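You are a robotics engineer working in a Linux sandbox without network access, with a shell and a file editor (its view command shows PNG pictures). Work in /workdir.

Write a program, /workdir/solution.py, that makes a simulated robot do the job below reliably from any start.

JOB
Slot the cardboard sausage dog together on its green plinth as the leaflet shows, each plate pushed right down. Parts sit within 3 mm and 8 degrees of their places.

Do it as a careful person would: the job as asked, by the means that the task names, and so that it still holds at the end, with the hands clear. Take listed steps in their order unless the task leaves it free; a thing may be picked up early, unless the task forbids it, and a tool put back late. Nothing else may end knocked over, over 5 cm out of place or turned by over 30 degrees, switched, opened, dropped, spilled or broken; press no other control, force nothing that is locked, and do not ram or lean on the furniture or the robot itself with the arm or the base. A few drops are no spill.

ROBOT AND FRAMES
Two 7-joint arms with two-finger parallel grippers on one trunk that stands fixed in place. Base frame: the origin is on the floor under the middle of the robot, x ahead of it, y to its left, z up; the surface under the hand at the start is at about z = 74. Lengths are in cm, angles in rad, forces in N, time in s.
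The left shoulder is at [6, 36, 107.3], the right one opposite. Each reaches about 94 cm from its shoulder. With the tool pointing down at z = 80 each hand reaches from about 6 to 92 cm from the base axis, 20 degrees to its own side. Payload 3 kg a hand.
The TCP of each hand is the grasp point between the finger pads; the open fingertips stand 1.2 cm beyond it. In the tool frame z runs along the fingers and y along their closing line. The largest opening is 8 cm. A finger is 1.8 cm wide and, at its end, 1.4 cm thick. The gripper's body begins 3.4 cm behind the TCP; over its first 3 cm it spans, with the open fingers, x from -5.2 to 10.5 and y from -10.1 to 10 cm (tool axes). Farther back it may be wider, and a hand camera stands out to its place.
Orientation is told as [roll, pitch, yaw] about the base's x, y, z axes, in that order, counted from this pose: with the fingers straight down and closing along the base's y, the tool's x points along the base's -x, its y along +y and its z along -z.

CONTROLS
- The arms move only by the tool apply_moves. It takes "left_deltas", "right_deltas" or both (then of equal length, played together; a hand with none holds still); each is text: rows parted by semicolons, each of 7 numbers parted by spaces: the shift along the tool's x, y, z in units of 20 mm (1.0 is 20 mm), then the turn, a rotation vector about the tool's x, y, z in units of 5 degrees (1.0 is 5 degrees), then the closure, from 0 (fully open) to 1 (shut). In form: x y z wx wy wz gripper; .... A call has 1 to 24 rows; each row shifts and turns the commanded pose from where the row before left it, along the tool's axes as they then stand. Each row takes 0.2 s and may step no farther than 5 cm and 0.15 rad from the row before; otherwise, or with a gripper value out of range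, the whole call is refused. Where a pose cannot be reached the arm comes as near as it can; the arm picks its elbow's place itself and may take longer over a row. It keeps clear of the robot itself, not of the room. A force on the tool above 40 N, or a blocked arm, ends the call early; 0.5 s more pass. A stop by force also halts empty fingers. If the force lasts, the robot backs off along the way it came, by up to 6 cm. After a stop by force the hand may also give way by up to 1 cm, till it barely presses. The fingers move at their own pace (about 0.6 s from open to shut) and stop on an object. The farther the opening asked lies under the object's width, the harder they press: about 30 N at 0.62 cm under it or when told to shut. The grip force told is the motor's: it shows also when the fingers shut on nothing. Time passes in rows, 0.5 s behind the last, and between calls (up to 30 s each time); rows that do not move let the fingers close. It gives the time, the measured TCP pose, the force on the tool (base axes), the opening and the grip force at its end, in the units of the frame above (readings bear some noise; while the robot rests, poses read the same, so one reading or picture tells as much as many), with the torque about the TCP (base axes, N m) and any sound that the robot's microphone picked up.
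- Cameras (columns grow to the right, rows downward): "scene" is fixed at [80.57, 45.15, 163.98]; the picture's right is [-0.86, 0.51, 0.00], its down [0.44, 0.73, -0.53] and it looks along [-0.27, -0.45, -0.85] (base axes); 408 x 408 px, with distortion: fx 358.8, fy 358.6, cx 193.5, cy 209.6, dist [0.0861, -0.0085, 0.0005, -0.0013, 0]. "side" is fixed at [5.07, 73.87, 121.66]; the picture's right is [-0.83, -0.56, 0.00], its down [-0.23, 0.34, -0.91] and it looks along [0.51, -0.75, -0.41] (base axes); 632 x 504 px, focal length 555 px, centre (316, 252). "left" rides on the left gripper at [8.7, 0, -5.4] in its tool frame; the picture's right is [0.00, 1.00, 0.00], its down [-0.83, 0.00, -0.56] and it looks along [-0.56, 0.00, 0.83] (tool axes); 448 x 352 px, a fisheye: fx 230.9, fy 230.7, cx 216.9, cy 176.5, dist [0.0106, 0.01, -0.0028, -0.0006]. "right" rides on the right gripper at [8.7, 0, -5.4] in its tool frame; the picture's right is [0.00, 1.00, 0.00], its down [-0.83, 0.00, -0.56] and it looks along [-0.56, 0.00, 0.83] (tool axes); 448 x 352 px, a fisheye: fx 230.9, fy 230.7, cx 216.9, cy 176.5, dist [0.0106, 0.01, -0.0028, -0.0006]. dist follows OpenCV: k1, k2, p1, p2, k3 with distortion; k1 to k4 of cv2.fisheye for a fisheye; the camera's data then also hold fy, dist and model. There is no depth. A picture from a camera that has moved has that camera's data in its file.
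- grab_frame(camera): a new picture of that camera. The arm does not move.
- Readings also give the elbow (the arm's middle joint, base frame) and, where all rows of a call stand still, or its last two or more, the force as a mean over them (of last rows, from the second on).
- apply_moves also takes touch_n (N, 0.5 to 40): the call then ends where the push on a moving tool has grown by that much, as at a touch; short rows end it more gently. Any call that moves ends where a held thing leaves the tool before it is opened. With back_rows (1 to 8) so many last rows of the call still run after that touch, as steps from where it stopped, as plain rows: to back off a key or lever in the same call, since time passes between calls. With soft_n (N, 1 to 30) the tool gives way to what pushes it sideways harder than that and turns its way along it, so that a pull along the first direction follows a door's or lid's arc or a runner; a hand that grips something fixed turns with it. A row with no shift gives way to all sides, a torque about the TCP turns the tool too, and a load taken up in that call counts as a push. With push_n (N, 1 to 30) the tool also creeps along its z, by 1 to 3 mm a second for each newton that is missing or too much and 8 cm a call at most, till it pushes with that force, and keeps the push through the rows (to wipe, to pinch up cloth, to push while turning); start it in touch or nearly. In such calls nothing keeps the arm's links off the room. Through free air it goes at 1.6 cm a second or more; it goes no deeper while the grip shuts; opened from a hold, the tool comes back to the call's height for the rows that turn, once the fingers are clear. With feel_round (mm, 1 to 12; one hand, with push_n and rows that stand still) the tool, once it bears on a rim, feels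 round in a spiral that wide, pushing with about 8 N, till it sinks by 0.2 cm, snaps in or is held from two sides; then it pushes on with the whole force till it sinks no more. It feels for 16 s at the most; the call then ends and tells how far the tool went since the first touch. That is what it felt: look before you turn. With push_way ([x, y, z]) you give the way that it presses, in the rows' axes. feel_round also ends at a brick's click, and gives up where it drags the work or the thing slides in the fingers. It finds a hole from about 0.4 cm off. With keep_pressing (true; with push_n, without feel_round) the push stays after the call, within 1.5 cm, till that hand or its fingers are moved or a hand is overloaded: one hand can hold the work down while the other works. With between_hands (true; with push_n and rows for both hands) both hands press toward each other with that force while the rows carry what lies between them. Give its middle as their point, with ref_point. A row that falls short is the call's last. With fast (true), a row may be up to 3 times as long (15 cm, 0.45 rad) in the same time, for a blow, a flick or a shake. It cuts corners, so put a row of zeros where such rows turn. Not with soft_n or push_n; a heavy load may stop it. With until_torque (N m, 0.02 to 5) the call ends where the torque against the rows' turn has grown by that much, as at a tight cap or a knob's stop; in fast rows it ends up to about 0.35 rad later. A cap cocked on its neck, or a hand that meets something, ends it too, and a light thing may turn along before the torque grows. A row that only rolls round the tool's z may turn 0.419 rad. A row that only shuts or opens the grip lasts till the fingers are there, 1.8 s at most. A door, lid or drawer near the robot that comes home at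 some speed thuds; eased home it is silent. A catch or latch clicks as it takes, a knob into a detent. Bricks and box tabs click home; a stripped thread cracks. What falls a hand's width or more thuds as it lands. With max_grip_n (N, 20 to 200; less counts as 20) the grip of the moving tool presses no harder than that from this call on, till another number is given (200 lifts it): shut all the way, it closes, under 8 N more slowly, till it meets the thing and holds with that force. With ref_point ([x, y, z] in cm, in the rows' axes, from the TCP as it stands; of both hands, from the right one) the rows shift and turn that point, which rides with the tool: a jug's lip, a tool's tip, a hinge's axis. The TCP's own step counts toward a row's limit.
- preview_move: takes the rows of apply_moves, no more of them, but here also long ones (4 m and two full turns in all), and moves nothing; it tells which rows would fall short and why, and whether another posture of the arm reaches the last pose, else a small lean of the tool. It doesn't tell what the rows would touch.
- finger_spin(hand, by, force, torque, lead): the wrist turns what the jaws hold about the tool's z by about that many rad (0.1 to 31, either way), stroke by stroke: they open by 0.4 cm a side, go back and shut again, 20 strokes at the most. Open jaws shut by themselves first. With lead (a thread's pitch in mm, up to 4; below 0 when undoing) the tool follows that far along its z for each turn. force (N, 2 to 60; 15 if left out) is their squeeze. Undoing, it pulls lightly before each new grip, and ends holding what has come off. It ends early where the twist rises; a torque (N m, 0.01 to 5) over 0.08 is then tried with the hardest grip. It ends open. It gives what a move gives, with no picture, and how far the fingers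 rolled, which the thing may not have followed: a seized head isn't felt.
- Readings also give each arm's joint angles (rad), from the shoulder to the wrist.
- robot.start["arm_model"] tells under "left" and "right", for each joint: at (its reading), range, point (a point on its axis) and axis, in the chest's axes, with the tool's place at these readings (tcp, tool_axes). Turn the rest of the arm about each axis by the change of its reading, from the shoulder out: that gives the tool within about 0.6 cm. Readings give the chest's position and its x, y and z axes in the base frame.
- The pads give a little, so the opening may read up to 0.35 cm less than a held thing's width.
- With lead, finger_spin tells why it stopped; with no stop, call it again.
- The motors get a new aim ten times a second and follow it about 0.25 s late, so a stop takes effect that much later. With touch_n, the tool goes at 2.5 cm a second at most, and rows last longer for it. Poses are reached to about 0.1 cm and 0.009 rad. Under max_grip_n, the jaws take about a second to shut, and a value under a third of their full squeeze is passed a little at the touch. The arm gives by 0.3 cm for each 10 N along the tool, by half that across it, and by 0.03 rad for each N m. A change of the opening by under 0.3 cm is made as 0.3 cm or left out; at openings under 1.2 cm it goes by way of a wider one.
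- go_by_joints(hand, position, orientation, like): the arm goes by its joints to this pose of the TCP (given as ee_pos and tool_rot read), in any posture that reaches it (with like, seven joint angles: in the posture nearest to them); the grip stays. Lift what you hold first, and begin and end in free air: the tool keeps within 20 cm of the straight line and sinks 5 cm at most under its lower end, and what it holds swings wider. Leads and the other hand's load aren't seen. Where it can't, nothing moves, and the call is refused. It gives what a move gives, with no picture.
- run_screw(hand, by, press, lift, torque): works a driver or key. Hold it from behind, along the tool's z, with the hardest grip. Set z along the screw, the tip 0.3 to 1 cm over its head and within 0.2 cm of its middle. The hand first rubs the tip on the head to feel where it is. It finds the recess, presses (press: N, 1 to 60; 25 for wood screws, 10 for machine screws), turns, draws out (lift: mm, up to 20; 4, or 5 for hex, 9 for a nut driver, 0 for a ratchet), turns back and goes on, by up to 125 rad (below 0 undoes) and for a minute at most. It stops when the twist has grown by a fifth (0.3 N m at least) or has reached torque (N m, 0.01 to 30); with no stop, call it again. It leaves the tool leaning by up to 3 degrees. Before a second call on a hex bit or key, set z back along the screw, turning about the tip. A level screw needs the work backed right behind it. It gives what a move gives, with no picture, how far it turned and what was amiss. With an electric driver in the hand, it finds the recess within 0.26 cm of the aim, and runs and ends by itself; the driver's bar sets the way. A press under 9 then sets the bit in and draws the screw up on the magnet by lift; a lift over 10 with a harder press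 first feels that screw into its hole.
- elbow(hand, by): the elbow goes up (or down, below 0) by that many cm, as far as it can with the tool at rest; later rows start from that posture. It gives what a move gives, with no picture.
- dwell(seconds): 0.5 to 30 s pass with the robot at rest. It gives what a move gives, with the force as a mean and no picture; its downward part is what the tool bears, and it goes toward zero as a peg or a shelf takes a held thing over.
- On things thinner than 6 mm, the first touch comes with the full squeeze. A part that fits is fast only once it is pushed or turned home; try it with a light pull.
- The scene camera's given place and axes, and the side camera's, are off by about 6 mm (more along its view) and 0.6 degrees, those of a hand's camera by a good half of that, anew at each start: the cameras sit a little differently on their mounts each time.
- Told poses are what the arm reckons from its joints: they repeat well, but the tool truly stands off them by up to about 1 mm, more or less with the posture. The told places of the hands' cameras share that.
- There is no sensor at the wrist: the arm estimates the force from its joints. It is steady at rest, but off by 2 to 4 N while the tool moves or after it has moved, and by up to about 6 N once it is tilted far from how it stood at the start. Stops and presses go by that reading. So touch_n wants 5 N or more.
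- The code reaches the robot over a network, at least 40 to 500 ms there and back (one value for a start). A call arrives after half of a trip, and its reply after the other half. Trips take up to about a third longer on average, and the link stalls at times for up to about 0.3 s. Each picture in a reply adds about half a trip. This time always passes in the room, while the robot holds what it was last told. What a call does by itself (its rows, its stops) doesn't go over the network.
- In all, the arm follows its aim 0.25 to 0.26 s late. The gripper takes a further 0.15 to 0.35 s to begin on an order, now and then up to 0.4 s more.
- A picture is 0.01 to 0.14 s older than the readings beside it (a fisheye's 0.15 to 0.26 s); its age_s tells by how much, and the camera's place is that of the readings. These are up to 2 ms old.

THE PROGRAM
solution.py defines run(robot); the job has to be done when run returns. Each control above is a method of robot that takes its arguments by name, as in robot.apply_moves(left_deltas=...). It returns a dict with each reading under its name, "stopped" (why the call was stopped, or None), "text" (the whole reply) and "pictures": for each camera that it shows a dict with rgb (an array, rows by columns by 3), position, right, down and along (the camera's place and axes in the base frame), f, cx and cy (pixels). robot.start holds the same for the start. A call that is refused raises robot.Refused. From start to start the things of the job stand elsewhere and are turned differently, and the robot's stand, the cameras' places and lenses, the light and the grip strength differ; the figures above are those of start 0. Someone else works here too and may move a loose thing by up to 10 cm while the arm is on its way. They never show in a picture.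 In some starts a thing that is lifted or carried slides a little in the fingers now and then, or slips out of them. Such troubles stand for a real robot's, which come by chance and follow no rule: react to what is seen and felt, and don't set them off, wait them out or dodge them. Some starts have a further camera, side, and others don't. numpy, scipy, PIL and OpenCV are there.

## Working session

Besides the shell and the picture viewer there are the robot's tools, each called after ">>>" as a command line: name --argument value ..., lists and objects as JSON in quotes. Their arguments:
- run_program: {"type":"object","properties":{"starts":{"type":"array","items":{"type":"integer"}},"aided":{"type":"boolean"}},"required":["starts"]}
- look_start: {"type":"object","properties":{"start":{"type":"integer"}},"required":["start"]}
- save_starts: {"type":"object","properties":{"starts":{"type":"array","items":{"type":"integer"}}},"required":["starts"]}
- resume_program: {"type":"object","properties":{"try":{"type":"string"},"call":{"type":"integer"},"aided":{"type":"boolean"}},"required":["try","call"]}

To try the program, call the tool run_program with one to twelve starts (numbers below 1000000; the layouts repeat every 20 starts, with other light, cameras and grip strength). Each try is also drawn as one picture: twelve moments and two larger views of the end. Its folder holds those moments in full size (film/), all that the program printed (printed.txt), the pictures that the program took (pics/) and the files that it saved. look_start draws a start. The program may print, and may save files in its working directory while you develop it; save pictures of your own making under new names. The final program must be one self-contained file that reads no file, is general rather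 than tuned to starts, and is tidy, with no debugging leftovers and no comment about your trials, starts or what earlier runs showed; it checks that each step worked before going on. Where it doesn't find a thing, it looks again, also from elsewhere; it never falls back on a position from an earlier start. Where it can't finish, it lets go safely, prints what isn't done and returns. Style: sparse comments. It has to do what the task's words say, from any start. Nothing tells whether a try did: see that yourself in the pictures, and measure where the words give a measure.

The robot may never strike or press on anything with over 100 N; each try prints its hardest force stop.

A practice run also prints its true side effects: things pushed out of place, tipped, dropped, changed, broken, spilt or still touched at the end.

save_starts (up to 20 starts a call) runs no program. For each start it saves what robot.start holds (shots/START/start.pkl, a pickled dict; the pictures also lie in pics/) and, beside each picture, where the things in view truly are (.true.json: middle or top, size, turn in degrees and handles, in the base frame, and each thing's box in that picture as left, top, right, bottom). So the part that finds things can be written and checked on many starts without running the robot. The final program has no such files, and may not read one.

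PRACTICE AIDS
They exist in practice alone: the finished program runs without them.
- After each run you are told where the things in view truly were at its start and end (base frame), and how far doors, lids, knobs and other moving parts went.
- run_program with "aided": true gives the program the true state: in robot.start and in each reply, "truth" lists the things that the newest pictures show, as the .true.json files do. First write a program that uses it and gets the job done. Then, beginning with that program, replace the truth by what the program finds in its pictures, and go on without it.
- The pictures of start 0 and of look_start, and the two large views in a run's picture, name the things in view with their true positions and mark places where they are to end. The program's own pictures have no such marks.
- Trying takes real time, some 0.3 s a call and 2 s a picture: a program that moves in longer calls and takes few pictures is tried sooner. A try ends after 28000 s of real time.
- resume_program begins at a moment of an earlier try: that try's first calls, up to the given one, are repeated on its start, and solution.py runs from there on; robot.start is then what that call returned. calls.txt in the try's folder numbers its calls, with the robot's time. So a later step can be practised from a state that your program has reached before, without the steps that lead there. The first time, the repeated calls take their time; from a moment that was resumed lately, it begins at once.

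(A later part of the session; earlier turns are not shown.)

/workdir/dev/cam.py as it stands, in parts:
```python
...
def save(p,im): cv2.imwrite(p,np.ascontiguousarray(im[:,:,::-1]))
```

>>> run_program --starts '[601,603,608,611,613,615,618,619,620,624,626,630]' --aided false

```text
start 601: the program ran to its end; ended at 774 s after 418 calls; force stops 0; side effects: none; picture: runs/047_start601/film.png
truly, at the start (base frame, cm): green plinth middle [63.2, 3.3, 75.3], turned -93.0 degrees; body plate middle [48.4, 6.3, 79.8], turned -93.0 degrees; leg plate middle [70.9, 38.3, 79.4], turned -93.0 degrees; leg plate middle [67.5, -19.6, 79.4], turned -93.0 degrees; red rib middle [63.0, 30.0, 78.2], turned -93.0 degrees; yellow rib middle [55.6, 30.4, 77.9], turned -93.0 degrees; red rib middle [59.6, -27.9, 78.2], turned -93.0 degrees; yellow rib middle [52.2, -27.5, 77.9], turned -93.0 degrees; blue rib middle [45.3, -18.3, 77.7], turned -93.0 degrees; yellow rib middle [44.8, -27.1, 77.9], turned -93.0 degrees; blue rib middle [52.7, -18.7, 77.7], turned -93.0 degrees; green collar middle [63.5, 38.8, 78.4], turned -93.0 degrees; head plate middle [70.4, 29.5, 77.7], turned -93.0 degrees; muzzle plate middle [48.2, 30.8, 77.0], turned -93.0 degrees; nose plate middle [48.7, 39.6, 76.5], turned -93.0 degrees; ear plate middle [56.1, 39.2, 78.2], turned -93.0 degrees
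truly, at the end (base frame, cm): green plinth middle [63.0, 2.3, 75.3], turned -93.0 degrees; body plate middle [63.2, 5.5, 83.4], turned -93.0 degrees; leg plate middle [63.6, 11.9, 79.4], turned -3.0 degrees; leg plate middle [62.4, -7.2, 79.4], turned 177.0 degrees; red rib middle [63.5, 9.5, 81.0], turned -3.0 degrees; yellow rib middle [63.3, 7.1, 81.0], turned -3.0 degrees; red rib middle [63.2, 4.7, 81.0], turned 177.0 degrees; yellow rib middle [62.8, -2.5, 81.0], turned 177.0 degrees; blue rib middle [62.6, -4.8, 81.0], turned 177.0 degrees; yellow rib middle [63.0, 2.3, 81.0], turned 177.0 degrees; blue rib middle [62.9, 0.0, 81.0], turned 177.0 degrees; green collar middle [63.7, 14.3, 82.8], turned -3.0 degrees; head plate middle [63.9, 17.2, 85.9], turned -4.0 degrees; muzzle plate middle [64.1, 20.3, 84.9], turned -3.0 degrees; nose plate middle [64.2, 22.7, 85.2], turned -3.0 degrees; ear plate middle [65.9, 17.0, 86.2], turned -94.0 degrees
The dog is complete.

start 603: the program ran to its end; ended at 1059 s after 574 calls; force stops 0; side effects: none; picture: runs/047_start603/film.png
truly, at the start (base frame, cm): green plinth middle [63.6, 6.9, 75.3], turned -91.0 degrees; body plate middle [48.7, 9.4, 79.8], turned -91.0 degrees; leg plate middle [70.0, 42.2, 79.4], turned -91.0 degrees; leg plate middle [68.7, -15.8, 79.4], turned -91.0 degrees; red rib middle [62.4, 33.6, 78.2], turned -91.0 degrees; yellow rib middle [55.0, 33.8, 77.9], turned -91.0 degrees; red rib middle [61.1, -24.4, 78.2], turned -91.0 degrees; yellow rib middle [53.7, -24.2, 77.9], turned -91.0 degrees; blue rib middle [46.5, -15.3, 77.7], turned -91.0 degrees; yellow rib middle [46.3, -24.1, 77.9], turned -91.0 degrees; blue rib middle [53.9, -15.4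, 77.7], turned -91.0 degrees; green collar middle [62.6, 42.4, 78.4], turned -91.0 degrees; head plate middle [69.8, 33.4, 77.7], turned -91.0 degrees; muzzle plate middle [47.6, 33.9, 77.0], turned -91.0 degrees; nose plate middle [47.8, 42.7, 76.5], turned -91.0 degrees; ear plate middle [55.2, 42.6, 78.2], turned -91.0 degrees
truly, at the end (base frame, cm): green plinth middle [63.4, 6.2, 75.3], turned -91.0 degrees; body plate middle [63.5, 9.3, 83.4], turned -91.0 degrees; leg plate middle [63.6, 15.8, 79.4], turned -1.0 degrees; leg plate middle [63.3, -3.4, 79.4], turned 179.0 degrees; red rib middle [63.6, 13.4, 81.0], turned -1.0 degrees; yellow rib middle [63.6, 11.0, 81.0], turned -1.0 degrees; red rib middle [63.5, 8.6, 81.0], turned 179.0 degrees; yellow rib middle [63.4, 1.4, 81.0], turned 179.0 degrees; blue rib middle [63.5, 3.8, 81.0], turned 179.0 degrees; yellow rib middle [63.5, 6.2, 81.0], turned 179.0 degrees; blue rib middle [63.3, -1.0, 81.0], turned 179.0 degrees; green collar middle [63.7, 18.2, 82.8], turned -1.0 degrees; head plate middle [63.7, 21.0, 85.9], turned -2.0 degrees; muzzle plate middle [63.8, 24.2, 84.9], turned -1.0 degrees; nose plate middle [63.8, 26.6, 85.2], turned -3.0 degrees; ear plate middle [65.7, 20.9, 86.2], turned -92.0 degrees
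Setback: the leg plate does not go into its slot
Setback: the leg plate does not go into its slot
Setback: the leg plate is not where it stood
Setback: the leg plate does not go into its slot
The dog is complete.

start 608: the program ran to its end; ended at 734 s after 424 calls; force stops 0; side effects: none; picture: runs/047_start608/film.png
truly, at the start (base frame, cm): green plinth middle [65.9, -3.0, 75.3], turned -92.0 degrees; body plate middle [50.9, -0.3, 79.8], turned -92.0 degrees; leg plate middle [72.7, 32.2, 79.4], turned -92.0 degrees; leg plate middle [70.7, -25.7, 79.4], turned -92.0 degrees; red rib middle [65.0, 23.7, 78.2], turned -92.0 degrees; yellow rib middle [57.6, 24.0, 77.9], turned -92.0 degrees; red rib middle [63.0, -34.3, 78.2], turned -92.0 degrees; yellow rib middle [55.6, -34.0, 77.9], turned -92.0 degrees; blue rib middle [48.5, -25.0, 77.7], turned -92.0 degrees; yellow rib middle [48.2, -33.7, 77.9], turned -92.0 degrees; blue rib middle [55.9, -25.2, 77.7], turned -92.0 degrees; green collar middle [65.3, 32.5, 78.4], turned -92.0 degrees; head plate middle [72.4, 23.4, 77.7], turned -92.0 degrees; muzzle plate middle [50.2, 24.2, 77.0], turned -92.0 degrees; nose plate middle [50.5, 33.0, 76.5], turned -92.0 degrees; ear plate middle [57.9, 32.8, 78.2], turned -92.0 degrees
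truly, at the end (base frame, cm): green plinth middle [65.7, -3.9, 75.3], turned -92.0 degrees; body plate middle [65.9, -0.8, 83.4], turned -92.0 degrees; leg plate middle [66.1, 5.7, 79.4], turned -2.0 degrees; leg plate middle [65.5, -13.5, 79.4], turned 178.0 degrees; red rib middle [66.0, 3.4, 81.0], turned -2.0 degrees; yellow rib middle [66.0, 1.0, 81.0], turned -2.0 degrees; red rib middle [65.9, -1.5, 81.0], turned 178.0 degrees; yellow rib middle [65.8, -3.9, 81.0], turned 178.0 degrees; blue rib middle [65.5, -11.0, 81.0], turned 178.0 degrees; yellow rib middle [65.6, -8.7, 81.0], turned 178.0 degrees; blue rib middle [65.7, -6.3, 81.0], turned 178.0 degrees; green collar middle [66.2, 8.1, 82.8], turned -2.0 degrees; head plate middle [66.3, 10.9, 85.9], turned -2.0 degrees; muzzle plate middle [66.4, 14.1, 84.9], turned -2.0 degrees; nose plate middle [66.5, 16.5, 85.2], turned -2.0 degrees; ear plate middle [68.3, 10.9, 86.2], turned -93.0 degrees
The dog is complete.

start 611: the program ran to its end; ended at 1147 s after 608 calls; force stops 1, the hardest at 40 N; side effects: none; picture: runs/047_start611/film.png
truly, at the start (base frame, cm): green plinth middle [64.6, 5.9, 75.3], turned -99.0 degrees; body plate middle [51.9, 5.1, 79.8], turned -86.0 degrees; leg plate middle [70.1, 39.8, 79.4], turned -86.0 degrees; leg plate middle [74.2, -18.0, 79.4], turned -86.0 degrees; red rib middle [63.3, 30.5, 78.2], turned -86.0 degrees; yellow rib middle [55.9, 30.0, 77.9], turned -86.0 degrees; red rib middle [67.4, -27.3, 78.2], turned -86.0 degrees; yellow rib middle [60.1, -27.9, 77.9], turned -86.0 degrees; blue rib middle [52.0, -19.6, 77.7], turned -86.0 degrees; yellow rib middle [52.7, -28.4, 77.9], turned -86.0 degrees; blue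 rib middle [59.4, -19.1, 77.7], turned -86.0 degrees; green collar middle [62.7, 39.3, 78.4], turned -86.0 degrees; head plate middle [70.7, 31.1, 77.7], turned -86.0 degrees; muzzle plate middle [48.5, 29.5, 77.0], turned -86.0 degrees; nose plate middle [47.9, 38.3, 76.5], turned -86.0 degrees; ear plate middle [55.3, 38.8, 78.2], turned -86.0 degrees
truly, at the end (base frame, cm): green plinth middle [64.4, 3.6, 75.3], turned -99.0 degrees; body plate middle [65.0, 6.7, 83.4], turned -99.0 degrees; leg plate middle [65.9, 13.1, 79.4], turned -9.0 degrees; leg plate middle [63.0, -5.8, 79.4], turned 171.0 degrees; red rib middle [65.6, 10.8, 81.0], turned -9.0 degrees; yellow rib middle [65.2, 8.4, 81.0], turned -9.0 degrees; red rib middle [64.9, 6.0, 81.0], turned 171.0 degrees; yellow rib middle [64.5, 3.6, 81.0], turned 171.0 degrees; blue rib middle [63.4, -3.5, 81.0], turned 171.0 degrees; yellow rib middle [63.8, -1.1, 81.0], turned 171.0 degrees; blue rib middle [64.2, 1.3, 81.0], turned 171.0 degrees; green collar middle [66.3, 15.5, 82.8], turned -9.0 degrees; head plate middle [66.7, 18.3, 85.9], turned -9.0 degrees; muzzle plate middle [67.2, 21.5, 84.9], turned -9.0 degrees; nose plate middle [67.5, 23.8, 85.2], turned -8.0 degrees; ear plate middle [68.7, 18.0, 86.2], turned -99.0 degrees
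Setback: the muzzle plate slipped out of the fingers
Setback: the fingers missed the muzzle plate
Setback: the ear plate slipped out of the fingers
The dog is complete.

start 613: the program ran to its end; ended at 838 s after 414 calls; force stops 0; side effects: none; picture: runs/047_start613/film.png
truly, at the start (base frame, cm): green plinth middle [69.8, 9.3, 75.3], turned 106.0 degrees; body plate middle [53.9, 7.2, 79.8], turned -95.0 degrees; leg plate middle [77.3, 38.5, 79.4], turned -95.0 degrees; leg plate middle [72.2, -19.2, 79.4], turned -95.0 degrees; red rib middle [69.1, 30.4, 78.2], turned -95.0 degrees; yellow rib middle [61.8, 31.1, 77.9], turned -95.0 degrees; red rib middle [64.1, -27.4, 78.2], turned -95.0 degrees; yellow rib middle [56.7, -26.7, 77.9], turned -95.0 degrees; blue rib middle [50.1, -17.3, 77.7], turned -95.0 degrees; yellow rib middle [49.3, -26.1, 77.9], turned -95.0 degrees; blue rib middle [57.5, -17.9, 77.7], turned -95.0 degrees; green collar middle [69.9, 39.2, 78.4], turned -95.0 degrees; head plate middle [76.5, 29.8, 77.7], turned -95.0 degrees; muzzle plate middle [54.4, 31.7, 77.0], turned -95.0 degrees; nose plate middle [55.2, 40.5, 76.5], turned -95.0 degrees; ear plate middle [62.5, 39.8, 78.2], turned -95.0 degrees
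truly, at the end (base frame, cm): green plinth middle [69.8, 5.3, 75.3], turned 115.0 degrees; body plate middle [68.5, 8.1, 83.4], turned -65.0 degrees; leg plate middle [65.8, 14.0, 79.4], turned 25.0 degrees; leg plate middle [73.9, -3.4, 79.4], turned -155.0 degrees; red rib middle [66.8, 11.8, 81.0], turned 25.0 degrees; yellow rib middle [67.8, 9.6, 81.0], turned 25.0 degrees; red rib middle [68.8, 7.4, 81.0], turned -155.0 degrees; yellow rib middle [71.9, 0.9, 81.0], turned -155.0 degrees; blue rib middle [70.9, 3.1, 81.0], turned -156.0 degrees; yellow rib middle [69.8, 5.3, 81.0], turned -155.0 degrees; blue rib middle [72.9, -1.3, 81.0], turned -155.0 degrees; green collar middle [64.8, 16.2, 82.8], turned 25.0 degrees; head plate middle [63.5, 18.7, 85.9], turned 24.0 degrees; muzzle plate middle [62.2, 21.6, 84.9], turned 25.0 degrees; nose plate middle [61.2, 23.8, 85.2], turned 25.0 degrees; ear plate middle [65.3, 19.5, 86.2], turned -67.0 degrees
The dog is complete.

start 615: the program ran to its end; ended at 942 s after 449 calls; force stops 0; side effects: none; picture: runs/047_start615/film.png
truly, at the start (base frame, cm): green plinth middle [66.7, 13.8, 75.3], turned -90.0 degrees; body plate middle [51.7, 16.0, 79.8], turned -90.0 degrees; leg plate middle [72.5, 49.2, 79.4], turned -90.0 degrees; leg plate middle [72.2, -8.8, 79.4], turned -90.0 degrees; red rib middle [65.1, 40.4, 78.2], turned -90.0 degrees; yellow rib middle [57.7, 40.4, 77.9], turned -90.0 degrees; red rib middle [64.8, -17.6, 78.2], turned -90.0 degrees; yellow rib middle [57.4, -17.6, 77.9], turned -90.0 degrees; blue rib middle [50.0, -8.7, 77.7], turned -90.0 degrees; yellow rib middle [50.0, -17.5, 77.9], turned -90.0 degrees; blue rib middle [57.4, -8.8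, 77.7], turned -90.0 degrees; green collar middle [65.1, 49.2, 78.4], turned -90.0 degrees; head plate middle [72.5, 40.4, 77.7], turned -90.0 degrees; muzzle plate middle [50.3, 40.5, 77.0], turned -90.0 degrees; nose plate middle [50.3, 49.3, 76.5], turned -90.0 degrees; ear plate middle [57.7, 49.2, 78.2], turned -90.0 degrees
truly, at the end (base frame, cm): green plinth middle [66.6, 12.9, 75.3], turned -91.0 degrees; body plate middle [66.7, 16.0, 83.4], turned -91.0 degrees; leg plate middle [66.8, 22.5, 79.4], turned -1.0 degrees; leg plate middle [66.5, 3.3, 79.4], turned 179.0 degrees; red rib middle [66.8, 20.1, 81.0], turned -1.0 degrees; yellow rib middle [66.7, 17.7, 81.0], turned -1.0 degrees; red rib middle [66.7, 15.3, 81.0], turned -1.0 degrees; yellow rib middle [66.6, 8.1, 81.0], turned 179.0 degrees; blue rib middle [66.7, 10.5, 81.0], turned 179.0 degrees; yellow rib middle [66.7, 12.9, 81.0], turned 179.0 degrees; blue rib middle [66.6, 5.8, 81.0], turned 179.0 degrees; green collar middle [66.9, 24.9, 82.8], turned -1.0 degrees; head plate middle [66.9, 27.7, 85.9], turned -1.0 degrees; muzzle plate middle [67.0, 31.0, 84.9], turned -1.0 degrees; nose plate middle [67.0, 33.3, 85.2], turned -2.0 degrees; ear plate middle [68.9, 27.7, 86.2], turned -91.0 degrees
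The dog is complete.

start 618: the program ran to its end; ended at 776 s after 466 calls; force stops 0; side effects: none; picture: runs/047_start618/film.png
truly, at the start (base frame, cm): green plinth middle [71.2, 12.0, 75.3], turned -106.0 degrees; body plate middle [58.1, 11.4, 79.8], turned -92.0 degrees; leg plate middle [79.8, 44.0, 79.4], turned -92.0 degrees; leg plate middle [77.9, -14.0, 79.4], turned -92.0 degrees; red rib middle [72.1, 35.5, 78.2], turned -92.0 degrees; yellow rib middle [64.7, 35.7, 77.9], turned -92.0 degrees; red rib middle [70.2, -22.5, 78.2], turned -92.0 degrees; yellow rib middle [62.8, -22.3, 77.9], turned -92.0 degrees; blue rib middle [55.7, -13.2, 77.7], turned -92.0 degrees; yellow rib middle [55.4, -22.0, 77.9], turned -92.0 degrees; blue rib middle [63.1, -13.5, 77.7], turned -92.0 degrees; green collar middle [72.4, 44.3, 78.4], turned -92.0 degrees; head plate middle [79.5, 35.2, 77.7], turned -92.0 degrees; muzzle plate middle [57.3, 36.0, 77.0], turned -92.0 degrees; nose plate middle [57.6, 44.7, 76.5], turned -92.0 degrees; ear plate middle [65.0, 44.5, 78.2], turned -92.0 degrees
truly, at the end (base frame, cm): green plinth middle [71.0, 8.8, 75.3], turned -107.0 degrees; body plate middle [72.0, 11.7, 83.4], turned -107.0 degrees; leg plate middle [73.8, 18.0, 79.4], turned -17.0 degrees; leg plate middle [68.4, -0.4, 79.4], turned 163.0 degrees; red rib middle [73.2, 15.7, 81.0], turned -17.0 degrees; yellow rib middle [72.5, 13.4, 81.0], turned -17.0 degrees; red rib middle [71.8, 11.1, 81.0], turned -17.0 degrees; yellow rib middle [69.8, 4.2, 81.0], turned 163.0 degrees; blue rib middle [70.4, 6.5, 81.0], turned 163.0 degrees; yellow rib middle [71.1, 8.8, 81.0], turned -17.0 degrees; blue rib middle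 [69.1, 1.9, 81.0], turned 163.0 degrees; green collar middle [74.5, 20.3, 82.8], turned -17.0 degrees; head plate middle [75.3, 23.0, 85.9], turned -17.0 degrees; muzzle plate middle [76.3, 26.0, 84.9], turned -17.0 degrees; nose plate middle [76.9, 28.3, 85.2], turned -16.0 degrees; ear plate middle [77.2, 22.4, 86.2], turned -107.0 degrees
The dog is complete.

start 619: the program ran to its end; ended at 817 s after 428 calls; force stops 0; side effects: none; picture: runs/047_start619/film.png
truly, at the start (base frame, cm): green plinth middle [62.1, 14.0, 75.3], turned -93.0 degrees; body plate middle [47.2, 16.8, 79.8], turned -93.0 degrees; leg plate middle [69.4, 49.1, 79.4], turned -93.0 degrees; leg plate middle [66.6, -8.9, 79.4], turned -93.0 degrees; red rib middle [61.6, 40.6, 78.2], turned -93.0 degrees; yellow rib middle [54.2, 41.0, 77.9], turned -93.0 degrees; red rib middle [58.8, -17.3, 78.2], turned -93.0 degrees; yellow rib middle [51.4, -17.0, 77.9], turned -93.0 degrees; blue rib middle [44.4, -7.8, 77.7], turned -93.0 degrees; yellow rib middle [44.0, -16.6, 77.9], turned -93.0 degrees; blue rib middle [51.8, -8.2, 77.7], turned -93.0 degrees; green collar middle [62.0, 49.4, 78.4], turned -93.0 degrees; head plate middle [69.0, 40.3, 77.7], turned -93.0 degrees; muzzle plate middle [46.8, 41.3, 77.0], turned -93.0 degrees; nose plate middle [47.2, 50.1, 76.5], turned -93.0 degrees; ear plate middle [54.6, 49.8, 78.2], turned -93.0 degrees
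truly, at the end (base frame, cm): green plinth middle [62.0, 13.0, 75.3], turned -93.0 degrees; body plate middle [62.2, 16.2, 83.4], turned -93.0 degrees; leg plate middle [62.6, 22.6, 79.4], turned -3.0 degrees; leg plate middle [61.4, 3.5, 79.4], turned 177.0 degrees; red rib middle [62.4, 20.2, 81.0], turned -3.0 degrees; yellow rib middle [62.3, 17.8, 81.0], turned -3.0 degrees; red rib middle [62.1, 15.4, 81.0], turned 176.0 degrees; yellow rib middle [61.7, 8.2, 81.0], turned 177.0 degrees; blue rib middle [61.9, 10.6, 81.0], turned 177.0 degrees; yellow rib middle [62.0, 13.0, 81.0], turned 176.0 degrees; blue rib middle [61.6, 5.9, 81.0], turned 177.0 degrees; green collar middle [62.7, 25.0, 82.8], turned -3.0 degrees; head plate middle [62.9, 27.8, 85.9], turned -3.0 degrees; muzzle plate middle [63.1, 31.0, 84.9], turned -3.0 degrees; nose plate middle [63.2, 33.4, 85.2], turned -3.0 degrees; ear plate middle [64.9, 27.7, 86.2], turned -93.0 degrees
The dog is complete.

start 620: the program ran to its end; ended at 840 s after 415 calls; force stops 0; side effects: none; picture: runs/047_start620/film.png
truly, at the start (base frame, cm): green plinth middle [64.2, 1.5, 75.3], turned -90.0 degrees; body plate middle [49.2, 3.5, 79.8], turned -90.0 degrees; leg plate middle [69.6, 36.9, 79.4], turned -90.0 degrees; leg plate middle [69.9, -21.1, 79.4], turned -90.0 degrees; red rib middle [62.2, 28.1, 78.2], turned -90.0 degrees; yellow rib middle [54.8, 28.1, 77.9], turned -90.0 degrees; red rib middle [62.5, -29.9, 78.2], turned -90.0 degrees; yellow rib middle [55.1, -29.9, 77.9], turned -90.0 degrees; blue rib middle [47.7, -21.2, 77.7], turned -90.0 degrees; yellow rib middle [47.7, -30.0, 77.9], turned -90.0 degrees; blue rib middle [55.1, -21.1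, 77.7], turned -90.0 degrees; green collar middle [62.2, 36.9, 78.4], turned -90.0 degrees; head plate middle [69.6, 28.1, 77.7], turned -90.0 degrees; muzzle plate middle [47.4, 28.0, 77.0], turned -90.0 degrees; nose plate middle [47.4, 36.8, 76.5], turned -90.0 degrees; ear plate middle [54.8, 36.9, 78.2], turned -90.0 degrees
truly, at the end (base frame, cm): green plinth middle [64.0, 0.5, 75.3], turned -90.0 degrees; body plate middle [64.1, 3.6, 83.4], turned -90.0 degrees; leg plate middle [64.1, 10.1, 79.4], turned 0.0 degrees; leg plate middle [64.1, -9.1, 79.4], turned -180.0 degrees; red rib middle [64.1, 7.7, 81.0], turned 0.0 degrees; yellow rib middle [64.1, 5.3, 81.0], turned 0.0 degrees; red rib middle [64.1, 2.9, 81.0], turned -180.0 degrees; yellow rib middle [64.1, 0.5, 81.0], turned 180.0 degrees; blue rib middle [64.1, -1.9, 81.0], turned -180.0 degrees; yellow rib middle [64.1, -4.3, 81.0], turned -180.0 degrees; blue rib middle [64.1, -6.7, 81.0], turned -179.0 degrees; green collar middle [64.1, 12.5, 82.8], turned 0.0 degrees; head plate middle [64.0, 15.3, 85.9], turned 0.0 degrees; muzzle plate middle [64.1, 18.5, 84.9], turned 0.0 degrees; nose plate middle [64.0, 20.9, 85.2], turned 0.0 degrees; ear plate middle [66.0, 15.3, 86.2], turned -90.0 degrees
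The dog is complete.

start 624: the program ran to its end; ended at 740 s after 442 calls; force stops 0; side effects: none; picture: runs/047_start624/film.png
truly, at the start (base frame, cm): green plinth middle [61.5, 7.3, 75.3], turned 80.0 degrees; body plate middle [47.2, 4.4, 79.8], turned -91.0 degrees; leg plate middle [68.2, 37.5, 79.4], turned -91.0 degrees; leg plate middle [67.5, -20.5, 79.4], turned -91.0 degrees; red rib middle [60.7, 28.7, 78.2], turned -91.0 degrees; yellow rib middle [53.3, 28.8, 77.9], turned -91.0 degrees; red rib middle [60.0, -29.3, 78.2], turned -91.0 degrees; yellow rib middle [52.6, -29.2, 77.9], turned -91.0 degrees; blue rib middle [45.3, -20.3, 77.7], turned -91.0 degrees; yellow rib middle [45.2, -29.1, 77.9], turned -91.0 degrees; blue rib middle [52.7, -20.4, 77.7], turned -91.0 degrees; green collar middle [60.8, 37.5, 78.4], turned -91.0 degrees; head plate middle [68.1, 28.7, 77.7], turned -91.0 degrees; muzzle plate middle [45.9, 28.9, 77.0], turned -91.0 degrees; nose plate middle [46.0, 37.7, 76.5], turned -91.0 degrees; ear plate middle [53.4, 37.6, 78.2], turned -91.0 degrees
truly, at the end (base frame, cm): green plinth middle [63.6, 1.2, 75.3], turned 79.0 degrees; body plate middle [64.2, 4.3, 83.4], turned -101.0 degrees; leg plate middle [65.4, 10.7, 79.4], turned -11.0 degrees; leg plate middle [61.8, -8.2, 79.4], turned 169.0 degrees; red rib middle [65.0, 8.3, 81.0], turned -11.0 degrees; yellow rib middle [64.5, 6.0, 81.0], turned -11.0 degrees; red rib middle [64.1, 3.6, 81.0], turned 169.0 degrees; yellow rib middle [62.7, -3.5, 81.0], turned 169.0 degrees; blue rib middle [62.3, -5.8, 81.0], turned 169.0 degrees; yellow rib middle [63.6, 1.3, 81.0], turned 169.0 degrees; blue rib middle [63.2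, -1.1, 81.0], turned 169.0 degrees; green collar middle [65.9, 13.1, 82.8], turned -11.0 degrees; head plate middle [66.4, 15.8, 85.9], turned -10.0 degrees; muzzle plate middle [67.0, 18.9, 84.9], turned -11.0 degrees; nose plate middle [67.5, 21.3, 85.2], turned -11.0 degrees; ear plate middle [68.3, 15.4, 86.2], turned -100.0 degrees
Setback: the plinth is not where it was seen
The dog is complete.

start 626: the program ran to its end; ended at 715 s after 411 calls; force stops 0; side effects: none; picture: runs/047_start626/film.png
truly, at the start (base frame, cm): green plinth middle [61.0, -4.3, 75.3], turned -52.0 degrees; body plate middle [45.7, 0.4, 79.8], turned -88.0 degrees; leg plate middle [64.8, 34.6, 79.4], turned -88.0 degrees; leg plate middle [67.3, -23.4, 79.4], turned -88.0 degrees; red rib middle [57.8, 25.5, 78.2], turned -88.0 degrees; yellow rib middle [50.4, 25.2, 77.9], turned -88.0 degrees; red rib middle [60.3, -32.5, 78.2], turned -88.0 degrees; yellow rib middle [52.9, -32.8, 77.9], turned -88.0 degrees; blue rib middle [45.1, -24.3, 77.7], turned -88.0 degrees; yellow rib middle [45.5, -33.1, 77.9], turned -88.0 degrees; blue rib middle [52.5, -24.0, 77.7], turned -88.0 degrees; green collar middle [57.5, 34.3, 78.4], turned -88.0 degrees; head plate middle [65.2, 25.8, 77.7], turned -88.0 degrees; muzzle plate middle [43.0, 24.9, 77.0], turned -88.0 degrees; nose plate middle [42.7, 33.6, 76.5], turned -88.0 degrees; ear plate middle [50.1, 34.0, 78.2], turned -88.0 degrees
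truly, at the end (base frame, cm): green plinth middle [61.0, -4.4, 75.3], turned -52.0 degrees; body plate middle [59.1, -2.0, 83.4], turned -52.0 degrees; leg plate middle [55.1, 3.2, 79.4], turned 38.0 degrees; leg plate middle [66.9, -12.0, 79.4], turned -142.0 degrees; red rib middle [56.6, 1.3, 81.0], turned 38.0 degrees; yellow rib middle [64.0, -8.2, 81.0], turned 38.0 degrees; red rib middle [59.6, -2.5, 81.0], turned -142.0 degrees; yellow rib middle [61.1, -4.4, 81.0], turned -142.0 degrees; blue rib middle [62.5, -6.3, 81.0], turned -142.0 degrees; yellow rib middle [58.1, -0.6, 81.0], turned -142.0 degrees; blue rib middle [65.5, -10.1, 81.0], turned -142.0 degrees; green collar middle [53.7, 5.1, 82.8], turned 38.0 degrees; head plate middle [51.9, 7.2, 85.9], turned 38.0 degrees; muzzle plate middle [50.0, 9.8, 84.9], turned 38.0 degrees; nose plate middle [48.5, 11.7, 85.2], turned 38.0 degrees; ear plate middle [53.5, 8.5, 86.2], turned -52.0 degrees
The dog is complete.

start 630: the program ran to its end; ended at 897 s after 510 calls; force stops 0; side effects: none; picture: runs/047_start630/film.png
truly, at the start (base frame, cm): green plinth middle [69.3, -1.3, 75.3], turned -103.0 degrees; body plate middle [52.8, 3.2, 79.8], turned -85.0 degrees; leg plate middle [70.2, 38.2, 79.4], turned -85.0 degrees; leg plate middle [75.6, -19.5, 79.4], turned -85.0 degrees; red rib middle [63.6, 28.8, 78.2], turned -85.0 degrees; yellow rib middle [56.3, 28.1, 77.9], turned -85.0 degrees; red rib middle [69.0, -28.9, 78.2], turned -85.0 degrees; yellow rib middle [61.6, -29.6, 77.9], turned -85.0 degrees; blue rib middle [53.4, -21.6, 77.7], turned -85.0 degrees; yellow rib middle [54.3, -30.3, 77.9], turned -85.0 degrees; blue rib middle [60.8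, -20.9, 77.7], turned -85.0 degrees; green collar middle [62.8, 37.6, 78.4], turned -85.0 degrees; head plate middle [71.0, 29.5, 77.7], turned -85.0 degrees; muzzle plate middle [48.9, 27.4, 77.0], turned -85.0 degrees; nose plate middle [48.1, 36.2, 76.5], turned -85.0 degrees; ear plate middle [55.4, 36.9, 78.2], turned -85.0 degrees
truly, at the end (base frame, cm): green plinth middle [69.2, 0.4, 75.3], turned -103.0 degrees; body plate middle [70.0, 3.4, 83.4], turned -103.0 degrees; leg plate middle [71.5, 9.7, 79.4], turned -13.0 degrees; leg plate middle [67.1, -8.9, 79.4], turned 167.0 degrees; red rib middle [71.0, 7.4, 81.0], turned -13.0 degrees; yellow rib middle [70.4, 5.1, 81.0], turned -13.0 degrees; red rib middle [69.9, 2.7, 81.0], turned 167.0 degrees; yellow rib middle [69.3, 0.4, 81.0], turned 167.0 degrees; blue rib middle [68.8, -1.9, 81.0], turned 167.0 degrees; yellow rib middle [68.2, -4.3, 81.0], turned 167.0 degrees; blue rib middle [67.6, -6.6, 81.0], turned 167.0 degrees; green collar middle [72.1, 12.1, 82.8], turned -13.0 degrees; head plate middle [72.7, 14.8, 85.9], turned -13.0 degrees; muzzle plate middle [73.4, 17.9, 84.9], turned -13.0 degrees; nose plate middle [74.0, 20.2, 85.2], turned -13.0 degrees; ear plate middle [74.6, 14.3, 86.2], turned -103.0 degrees
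Setback: the leg plate slipped out of the fingers
Setback: the blue rib slipped out of the fingers
The dog is complete.
```

```bash
cd /workdir && ls runs/047_start601 runs/047_start601/film && python3 - <<'E'
from PIL import Image
import glob
im=Image.open('runs/047_start601/film.png'); print(im.size)
for f in sorted(glob.glob('runs/047_start601/film/*')): print(f, Image.open(f).size)
E
```

```text
runs/047_start601:
calls.txt
film
film.png
pics
printed.txt
solution.py

runs/047_start601/film:
00_0s.png
01_27s.png
02_69s.png
03_94s.png
04_137s.png
05_178s.png
06_249s.png
07_314s.png
08_436s.png
09_539s.png
10_705s.png
11_774s.png
(1280, 1000)
runs/047_start601/film/00_0s.png (640, 400)
runs/047_start601/film/01_27s.png (640, 400)
runs/047_start601/film/02_69s.png (640, 400)
runs/047_start601/film/03_94s.png (640, 400)
runs/047_start601/film/04_137s.png (640, 400)
runs/047_start601/film/05_178s.png (640, 400)
runs/047_start601/film/06_249s.png (640, 400)
runs/047_start601/film/07_314s.png (640, 400)
runs/047_start601/film/08_436s.png (640, 400)
runs/047_start601/film/09_539s.png (640, 400)
runs/047_start601/film/10_705s.png (640, 400)
runs/047_start601/film/11_774s.png (640, 400)
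```

View /workdir/runs/047_start611/film.png

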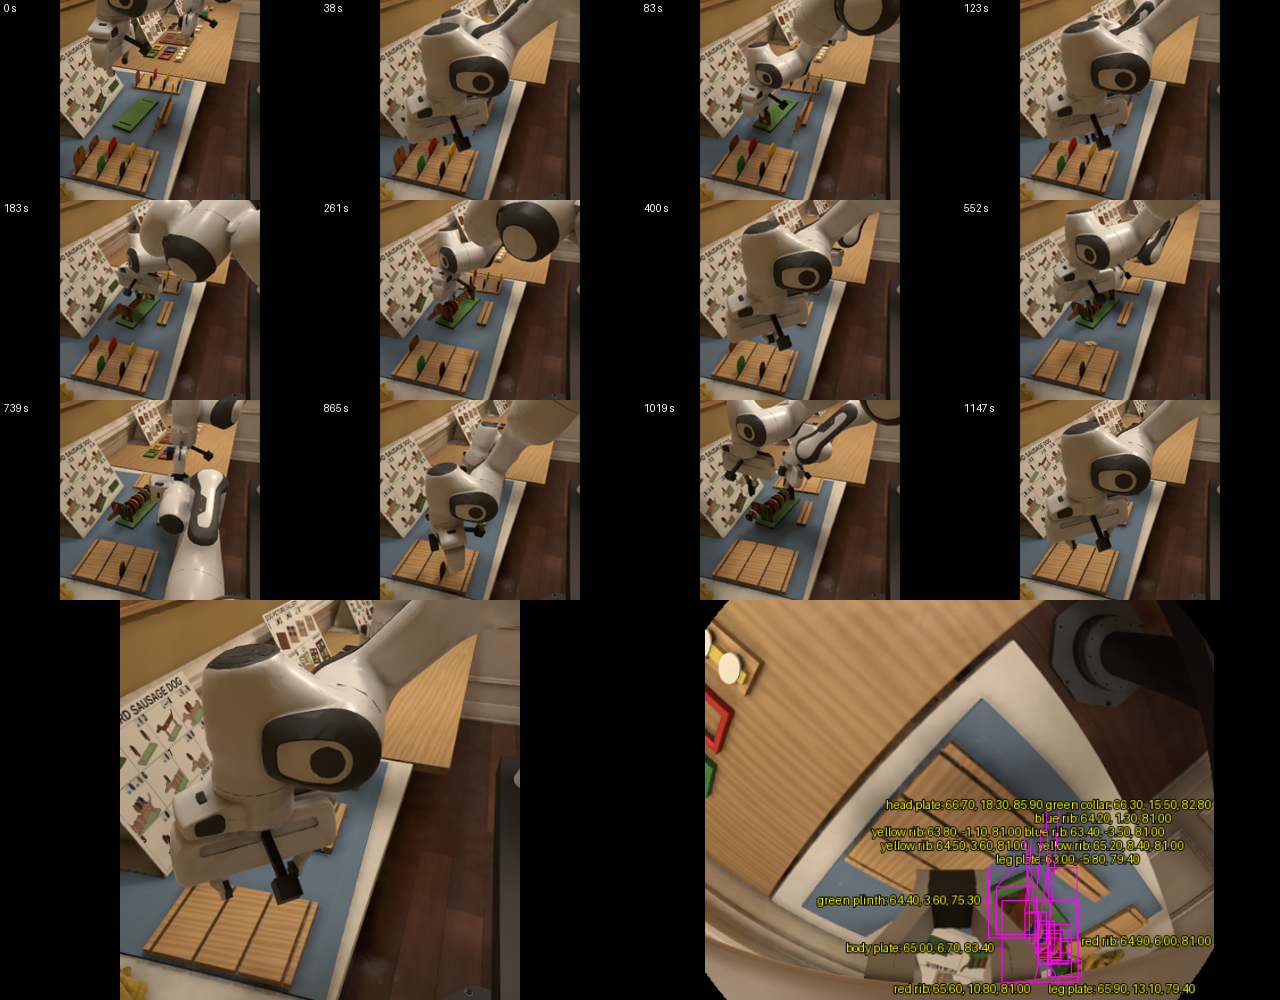

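```bash
cd /workdir && python3 - <<'E'
from PIL import Image, ImageDraw
import glob
starts=[601,603,608,611,613,615,618,619,620,624,626,630]
for name,k in (('a',-4),('b',-3)):
    sheet=Image.new('RGB',(448*4,352*3))
    for i,s in enumerate(starts):
        fs=sorted(glob.glob(f'runs/047_start{s}/pics/*left.png'))
        im=Image.open(fs[k]).convert('RGB')
        ImageDraw.Draw(im).text((4,4),f'{s} {fs[k].split("/")[-1]}',fill=(255,255,0))
        sheet.paste(im,(448*(i%4),352*(i//4)))
    sheet.save(f'/tmp/ears_{name}.png')
E
ls runs/047_start601/pics | tail -12; cat runs/047_start603/printed.txt; cat runs/047_start611/printed.txt
```

```text
435_left.json
435_left.png
446_left.json
446_left.png
461_left.json
461_left.png
463_left.json
463_left.png
465_left.json
465_left.png
467_left.json
467_left.png
Setback: the leg plate does not go into its slot
Setback: the leg plate does not go into its slot
Setback: the leg plate is not where it stood
Setback: the leg plate does not go into its slot
The dog is complete.
Setback: the muzzle plate slipped out of the fingers
Setback: the fingers missed the muzzle plate
Setback: the ear plate slipped out of the fingers
The dog is complete.
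```

View /tmp/ears_a.png

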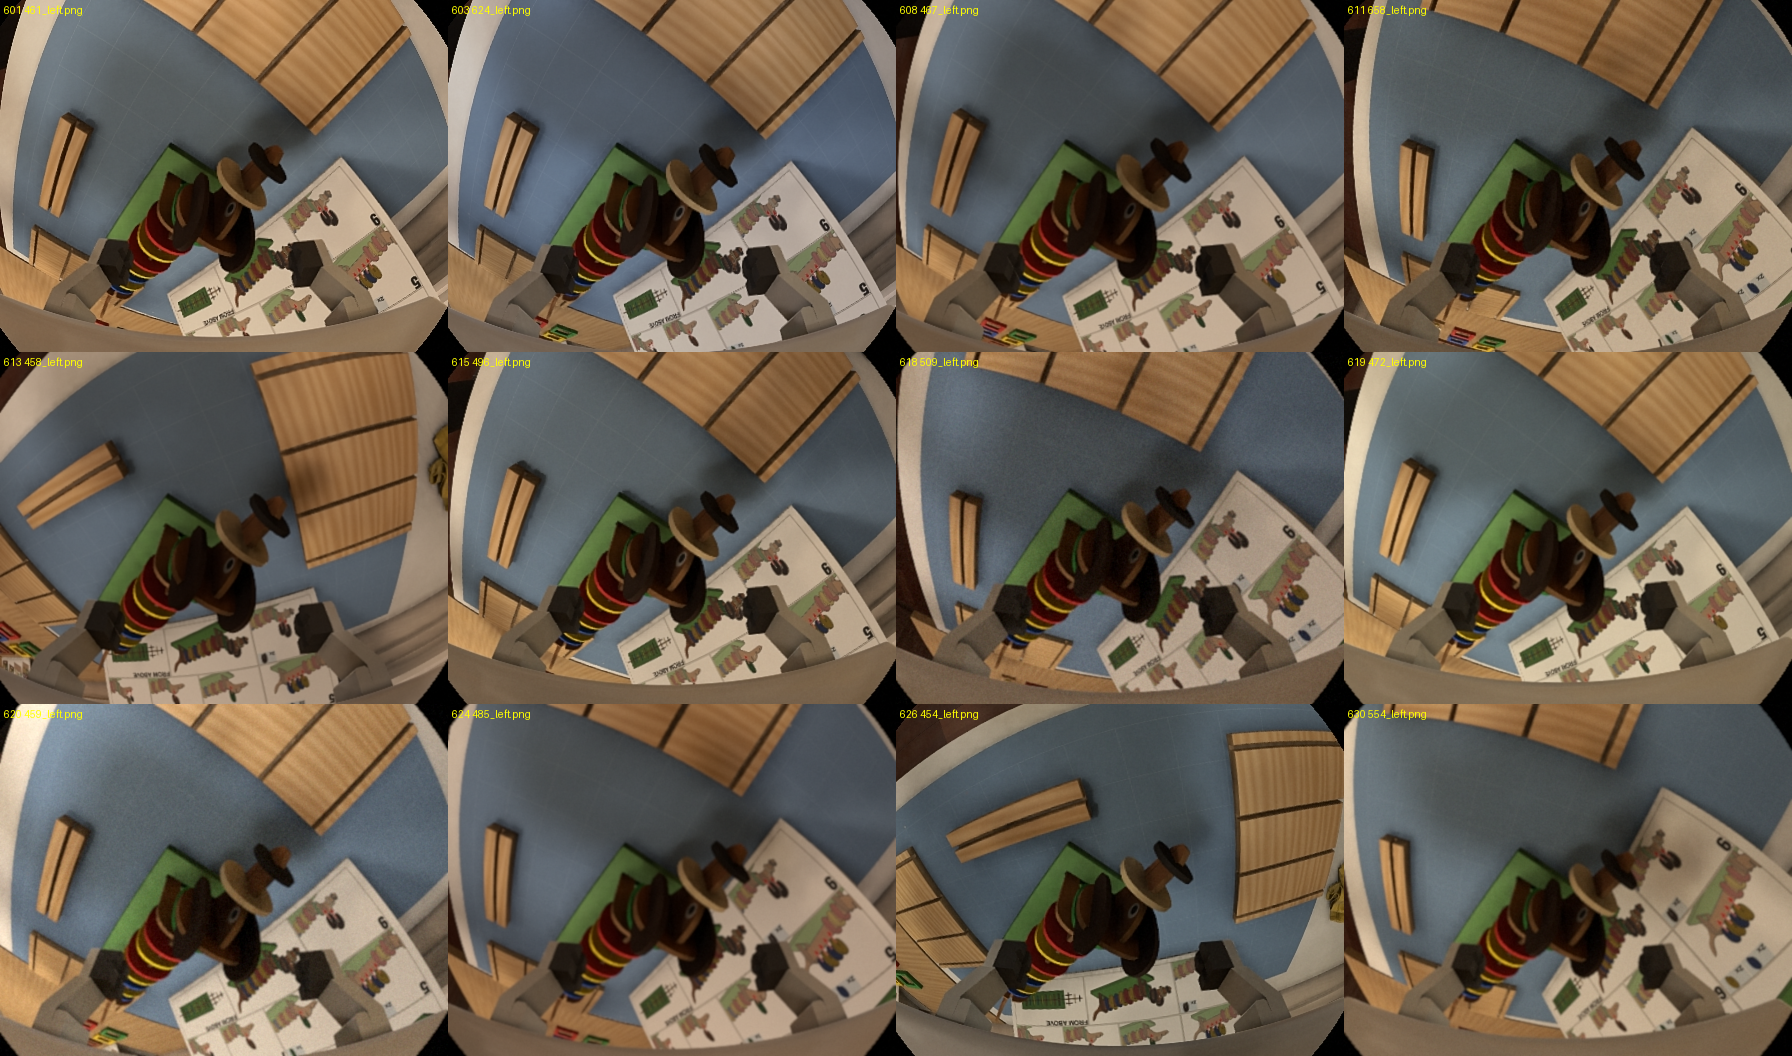

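```bash
cd /workdir; cut -c1-200 runs/047_start603/calls.txt | sed -n 30,215p | cut -c1-150; grep -n -i "force\|stop" runs/047_start611/calls.txt | cut -c1-220 | head
```

```text
30 44.2 s apply_moves
31 44.5 s grab_frame
32 47.2 s apply_moves
33 47.5 s grab_frame
34 51.3 s apply_moves
35 58.5 s apply_moves
36 58.8 s grab_frame
37 61.7 s apply_moves
38 62.0 s grab_frame
39 64.4 s apply_moves
40 66.0 s apply_moves
41 67.6 s apply_moves
42 73.2 s apply_moves
43 77.1 s apply_moves
44 77.4 s grab_frame
45 79.8 s apply_moves
46 82.7 s apply_moves
47 83.7 s apply_moves
48 85.1 s apply_moves
49 87.8 s apply_moves
50 88.8 s apply_moves
51 90.2 s apply_moves
52 91.1 s apply_moves
53 92.1 s apply_moves
54 93.1 s apply_moves
55 94.1 s apply_moves
56 96.8 s apply_moves
57 97.8 s apply_moves
58 99.2 s apply_moves
59 100.2 s apply_moves
60 101.1 s apply_moves
61 102.1 s apply_moves
62 103.1 s apply_moves
63 104.6 s apply_moves
64 105.6 s apply_moves
65 106.8 s apply_moves
66 107.8 s apply_moves
67 108.8 s apply_moves
68 109.7 s apply_moves
69 110.7 s apply_moves
70 113.5 s apply_moves
71 115.7 s apply_moves
72 116.7 s apply_moves
73 118.5 s apply_moves
74 121.0 s apply_moves
75 122.0 s apply_moves
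76 123.5 s apply_moves
77 125.5 s apply_moves
78 128.5 s apply_moves
79 128.8 s grab_frame
80 131.7 s apply_moves
81 132.0 s grab_frame
82 136.2 s apply_moves
83 137.8 s apply_moves
84 138.8 s apply_moves
85 139.8 s apply_moves
86 140.8 s apply_moves
87 141.7 s apply_moves
88 143.3 s apply_moves
89 148.9 s apply_moves
90 150.7 s apply_moves
91 151.0 s grab_frame
92 153.3 s apply_moves
93 156.6 s apply_moves
94 160.0 s apply_moves
95 164.2 s apply_moves
96 165.6 s apply_moves
97 165.8 s grab_frame
98 168.2 s apply_moves
99 169.4 s apply_moves
100 170.4 s apply_moves
101 173.4 s apply_moves
102 174.4 s apply_moves
103 176.0 s apply_moves
104 177.9 s apply_moves
105 180.5 s apply_moves
106 180.8 s grab_frame
107 183.8 s apply_moves
108 184.0 s grab_frame
109 187.1 s apply_moves
110 190.2 s apply_moves
111 190.5 s grab_frame
112 193.6 s apply_moves
113 193.9 s grab_frame
114 196.3 s apply_moves
115 197.8 s apply_moves
116 198.8 s apply_moves
117 199.8 s apply_moves
118 201.4 s apply_moves
119 207.0 s apply_moves
120 210.8 s apply_moves
121 211.0 s grab_frame
122 213.4 s apply_moves
123 214.7 s apply_moves
124 215.6 s apply_moves
125 217.0 s apply_moves
126 218.0 s apply_moves
127 219.0 s apply_moves
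128 219.9 s apply_moves
129 220.9 s apply_moves
130 222.2 s apply_moves
131 223.2 s apply_moves
132 224.4 s apply_moves
133 225.4 s apply_moves
134 226.3 s apply_moves
135 227.3 s apply_moves
136 228.3 s apply_moves
137 229.6 s apply_moves
138 230.6 s apply_moves
139 231.8 s apply_moves
140 232.7 s apply_moves
141 233.7 s apply_moves
142 234.7 s apply_moves
143 235.7 s apply_moves
144 237.1 s apply_moves
145 238.6 s apply_moves
146 239.6 s apply_moves
147 241.4 s apply_moves
148 243.0 s apply_moves
149 244.0 s apply_moves
150 245.6 s apply_moves
151 247.6 s apply_moves
152 249.9 s apply_moves
153 250.2 s grab_frame
154 253.1 s apply_moves
155 253.4 s grab_frame
156 256.6 s apply_moves
157 257.6 s apply_moves
158 260.7 s apply_moves
159 261.0 s grab_frame
160 263.9 s apply_moves
161 264.2 s grab_frame
162 267.6 s apply_moves
163 267.8 s grab_frame
164 273.6 s apply_moves
165 275.3 s apply_moves
166 275.6 s grab_frame
167 285.5 s apply_moves
168 285.8 s grab_frame
169 288.7 s apply_moves
170 289.0 s grab_frame
171 291.3 s preview_move
172 295.1 s apply_moves
173 297.5 s apply_moves
174 300.7 s apply_moves
175 302.2 s apply_moves
176 307.8 s apply_moves
177 310.1 s apply_moves
178 311.7 s apply_moves
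179 314.5 s apply_moves
180 315.5 s apply_moves
181 317.1 s apply_moves
182 319.1 s apply_moves
183 322.1 s apply_moves
184 325.2 s apply_moves
185 325.5 s grab_frame
186 328.4 s apply_moves
187 328.7 s grab_frame
188 332.9 s apply_moves
189 334.5 s apply_moves
190 335.5 s apply_moves
191 337.1 s apply_moves
192 342.6 s apply_moves
193 344.4 s apply_moves
194 344.7 s grab_frame
195 347.1 s apply_moves
196 350.1 s apply_moves
197 351.1 s apply_moves
198 352.5 s apply_moves
199 355.4 s apply_moves
200 356.4 s apply_moves
201 357.8 s apply_moves
202 358.7 s apply_moves
203 359.7 s apply_moves
204 362.7 s apply_moves
205 363.7 s apply_moves
206 365.2 s apply_moves
207 366.2 s apply_moves
208 367.2 s apply_moves
209 368.2 s apply_moves
210 369.2 s apply_moves
211 372.1 s apply_moves
212 373.1 s apply_moves
213 374.5 s apply_moves
214 375.4 s apply_moves
215 376.4 s apply_moves
```

```bash
cd /workdir && grep -n "def insert" -A75 solution.py; cat dev/pp.py
```

```text
1366:    def insert(self, arm, seat):
1367-        """Lowers the held plate into its seat; where it is caught, it is lifted a little and tried beside that."""
1368-        part, entry = arm.load, seat.stops[2]
1369-        if seat in OVERHANGING:
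1370-            self.steady()
1371-        self.travel(arm, raised(self.target(seat) @ inv(part.held), entry + 3), rest=1)
1372-        if not self.measure(arm.look(), seat, part):
1373-            raise Trouble(f'the {seat.host.name} is not where it stood', self.target(seat)[:3, 3])
1374-        target = levelled(self.target(seat))
1375-        height = self.sink(arm, seat, target, entry + 0.3)
1376-        tries = seat.offsets(height)
1377-        while height > seat.free and tries:
1378-            trial = target @ pose(tries.pop(0))
1379-            arm.go(raised(arm.aim, arm.p[2] - arm.aim[2, 3] + 0.4), stride=0.5)
1380-            reached = self.sink(arm, seat, trial, height + 0.4)
1381-            if reached < max(height - 0.4, seat.free):
1382-                target, height, tries = trial, reached, seat.offsets(reached)
1383-        if height > seat.free:
1384-            arm.go(raised(arm.aim, max(entry + 2 - height, 1)), stride=0.5)
1385-            raise Trouble(f'the {part.shape.name} does not go into its slot')
1386-
1387-    def let_go(self, arm, T, resting=True):
1388-        part = arm.load
1389-        if resting:
1390-            arm.go(raised(arm.aim, arm.p[2] - arm.aim[2, 3]))
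1391-        arm.set_opening(0.95)
1392-        part.T, part.stray = T, False
1393-        arm.go(arm.aim @ pose(-(HOLDS[part.shape][1] + 0.8) * UP), stride=0.7)
1394-        return part
1395-
1396-    def press(self, arm, top):
1397-        """Bears down with the shut fingers where they should meet a plate; gives how far above that they stay."""
1398-        arm.closure = 1
1399-        arm.go(raised(top, 1.2), rest=2)
1400-        arm.move(*(raised(top, z) for z in (0.5, 0.2, -0.1, -0.4)), stride=0.5, touch_n=12)
1401-        return arm.p[2] - top[2, 3]
1402-
1403-    def push_down(self, arm, seat):
1404-        """Pushes a plate right down; tells whether it ends at the height of its seat."""
1405-        height = self.press(arm, top_of(self.dog[seat], seat.aside))
1406-        arm.go(raised(arm.aim, 2), stride=1)
1407-        return abs(height) < 0.25
1408-
1409-    def steady(self):
1410-        """The right hand bears on the last rib, so that work on the overhanging head does not tip the dog."""
1411-        if self.steadied:
1412-            return
1413-        self.park(self.left)
1414-        top = turned(top_of(self.dog[LAST_RIB]), 0.87)
1415-        self.right.closure = 1
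1416-        self.travel(self.right, raised(top, 3.5))
1417-        self.steadied = True
1418-        if abs(self.press(self.right, top @ pose((0, 0, TIP), (0, -0.38, 0)) @ pose((-0.9, 0, -TIP)))) > 0.35:
1419-            raise Trouble('the dog is not where it stood', self.plinth.p)
1420-
1421-    def gap_to_racks(self, T):
1422-        """How far the dog on a plinth at T stays from the middle of any plate that has to be taken beside it."""
1423-        spine = carry(T, grid(np.linspace(-21.7, 15.4, 40), [0]))
1424-        gaps = [9]
1425-        for part in self.waiting:
1426-            if part.shape not in (LEG, BODY):
1427-                Q = carry(inv(part.T), spine)
1428-                gaps += list(Q[abs(Q[:, 2]) < 11.5, 0] * np.sign(carry(inv(part.T), T[:3, 3])[0]))
1429-        return min(gaps)
1430-
1431-    def make_room(self, arm, seat):
1432-        """Slides the plinth by the leg in it, by little, if the dog would stand in the way of the hands."""
1433-        def cost(T, shift, yaw):
1434-            strain = max(a.stretch(T @ s.place @ grip_of(s.shape)) for a, s in zip(self.arms, SEATS))
1435-            faults = max(5.7 - self.gap_to_racks(T), 0) + max(strain - 67, 0) + 0.5 * max(abs(shift) - 4.25, 0)
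1436-            return 20 * faults + abs(shift) + 20 * abs(yaw)
1437-
1438-        before = self.plinth.T
1439-        ahead = carry(inv(self.mat), self.plinth.p)[0]
1440-        back = np.clip(ahead, 3, 7) - ahead  # to between the holder and the leaflet
1441-        if self.room_made or (self.gap_to_racks(before) > 5.4 and abs(back) < 1):
import sys,glob,cv2,numpy as np,json
run=sys.argv[1]; lo,hi=int(sys.argv[2]),int(sys.argv[3]); step=int(sys.argv[4]) if len(sys.argv)>4 else 1
fs=sorted((f for f in glob.glob(f'runs/{run}/pics/*.png')),key=lambda f:int(f.split('/')[-1].split('_')[0]))
fs=[f for f in fs if lo<=int(f.split('/')[-1].split('_')[0])<=hi][::step]
tiles=[]
for f in fs[:20]:
    im=np.clip(cv2.imread(f)*1.25,0,255).astype(np.uint8); im=cv2.resize(im,(400,314))
    cv2.putText(im,f.split('/')[-1][:-4],(5,20),0,0.6,(255,255,255),2); tiles.append(im)
tiles+=[tiles[0]*0]*(-len(tiles)%4)
cv2.imwrite('/tmp/a.png',np.vstack([np.hstack(tiles[i:i+4]) for i in range(0,len(tiles),4)]))
print(len(fs))
```

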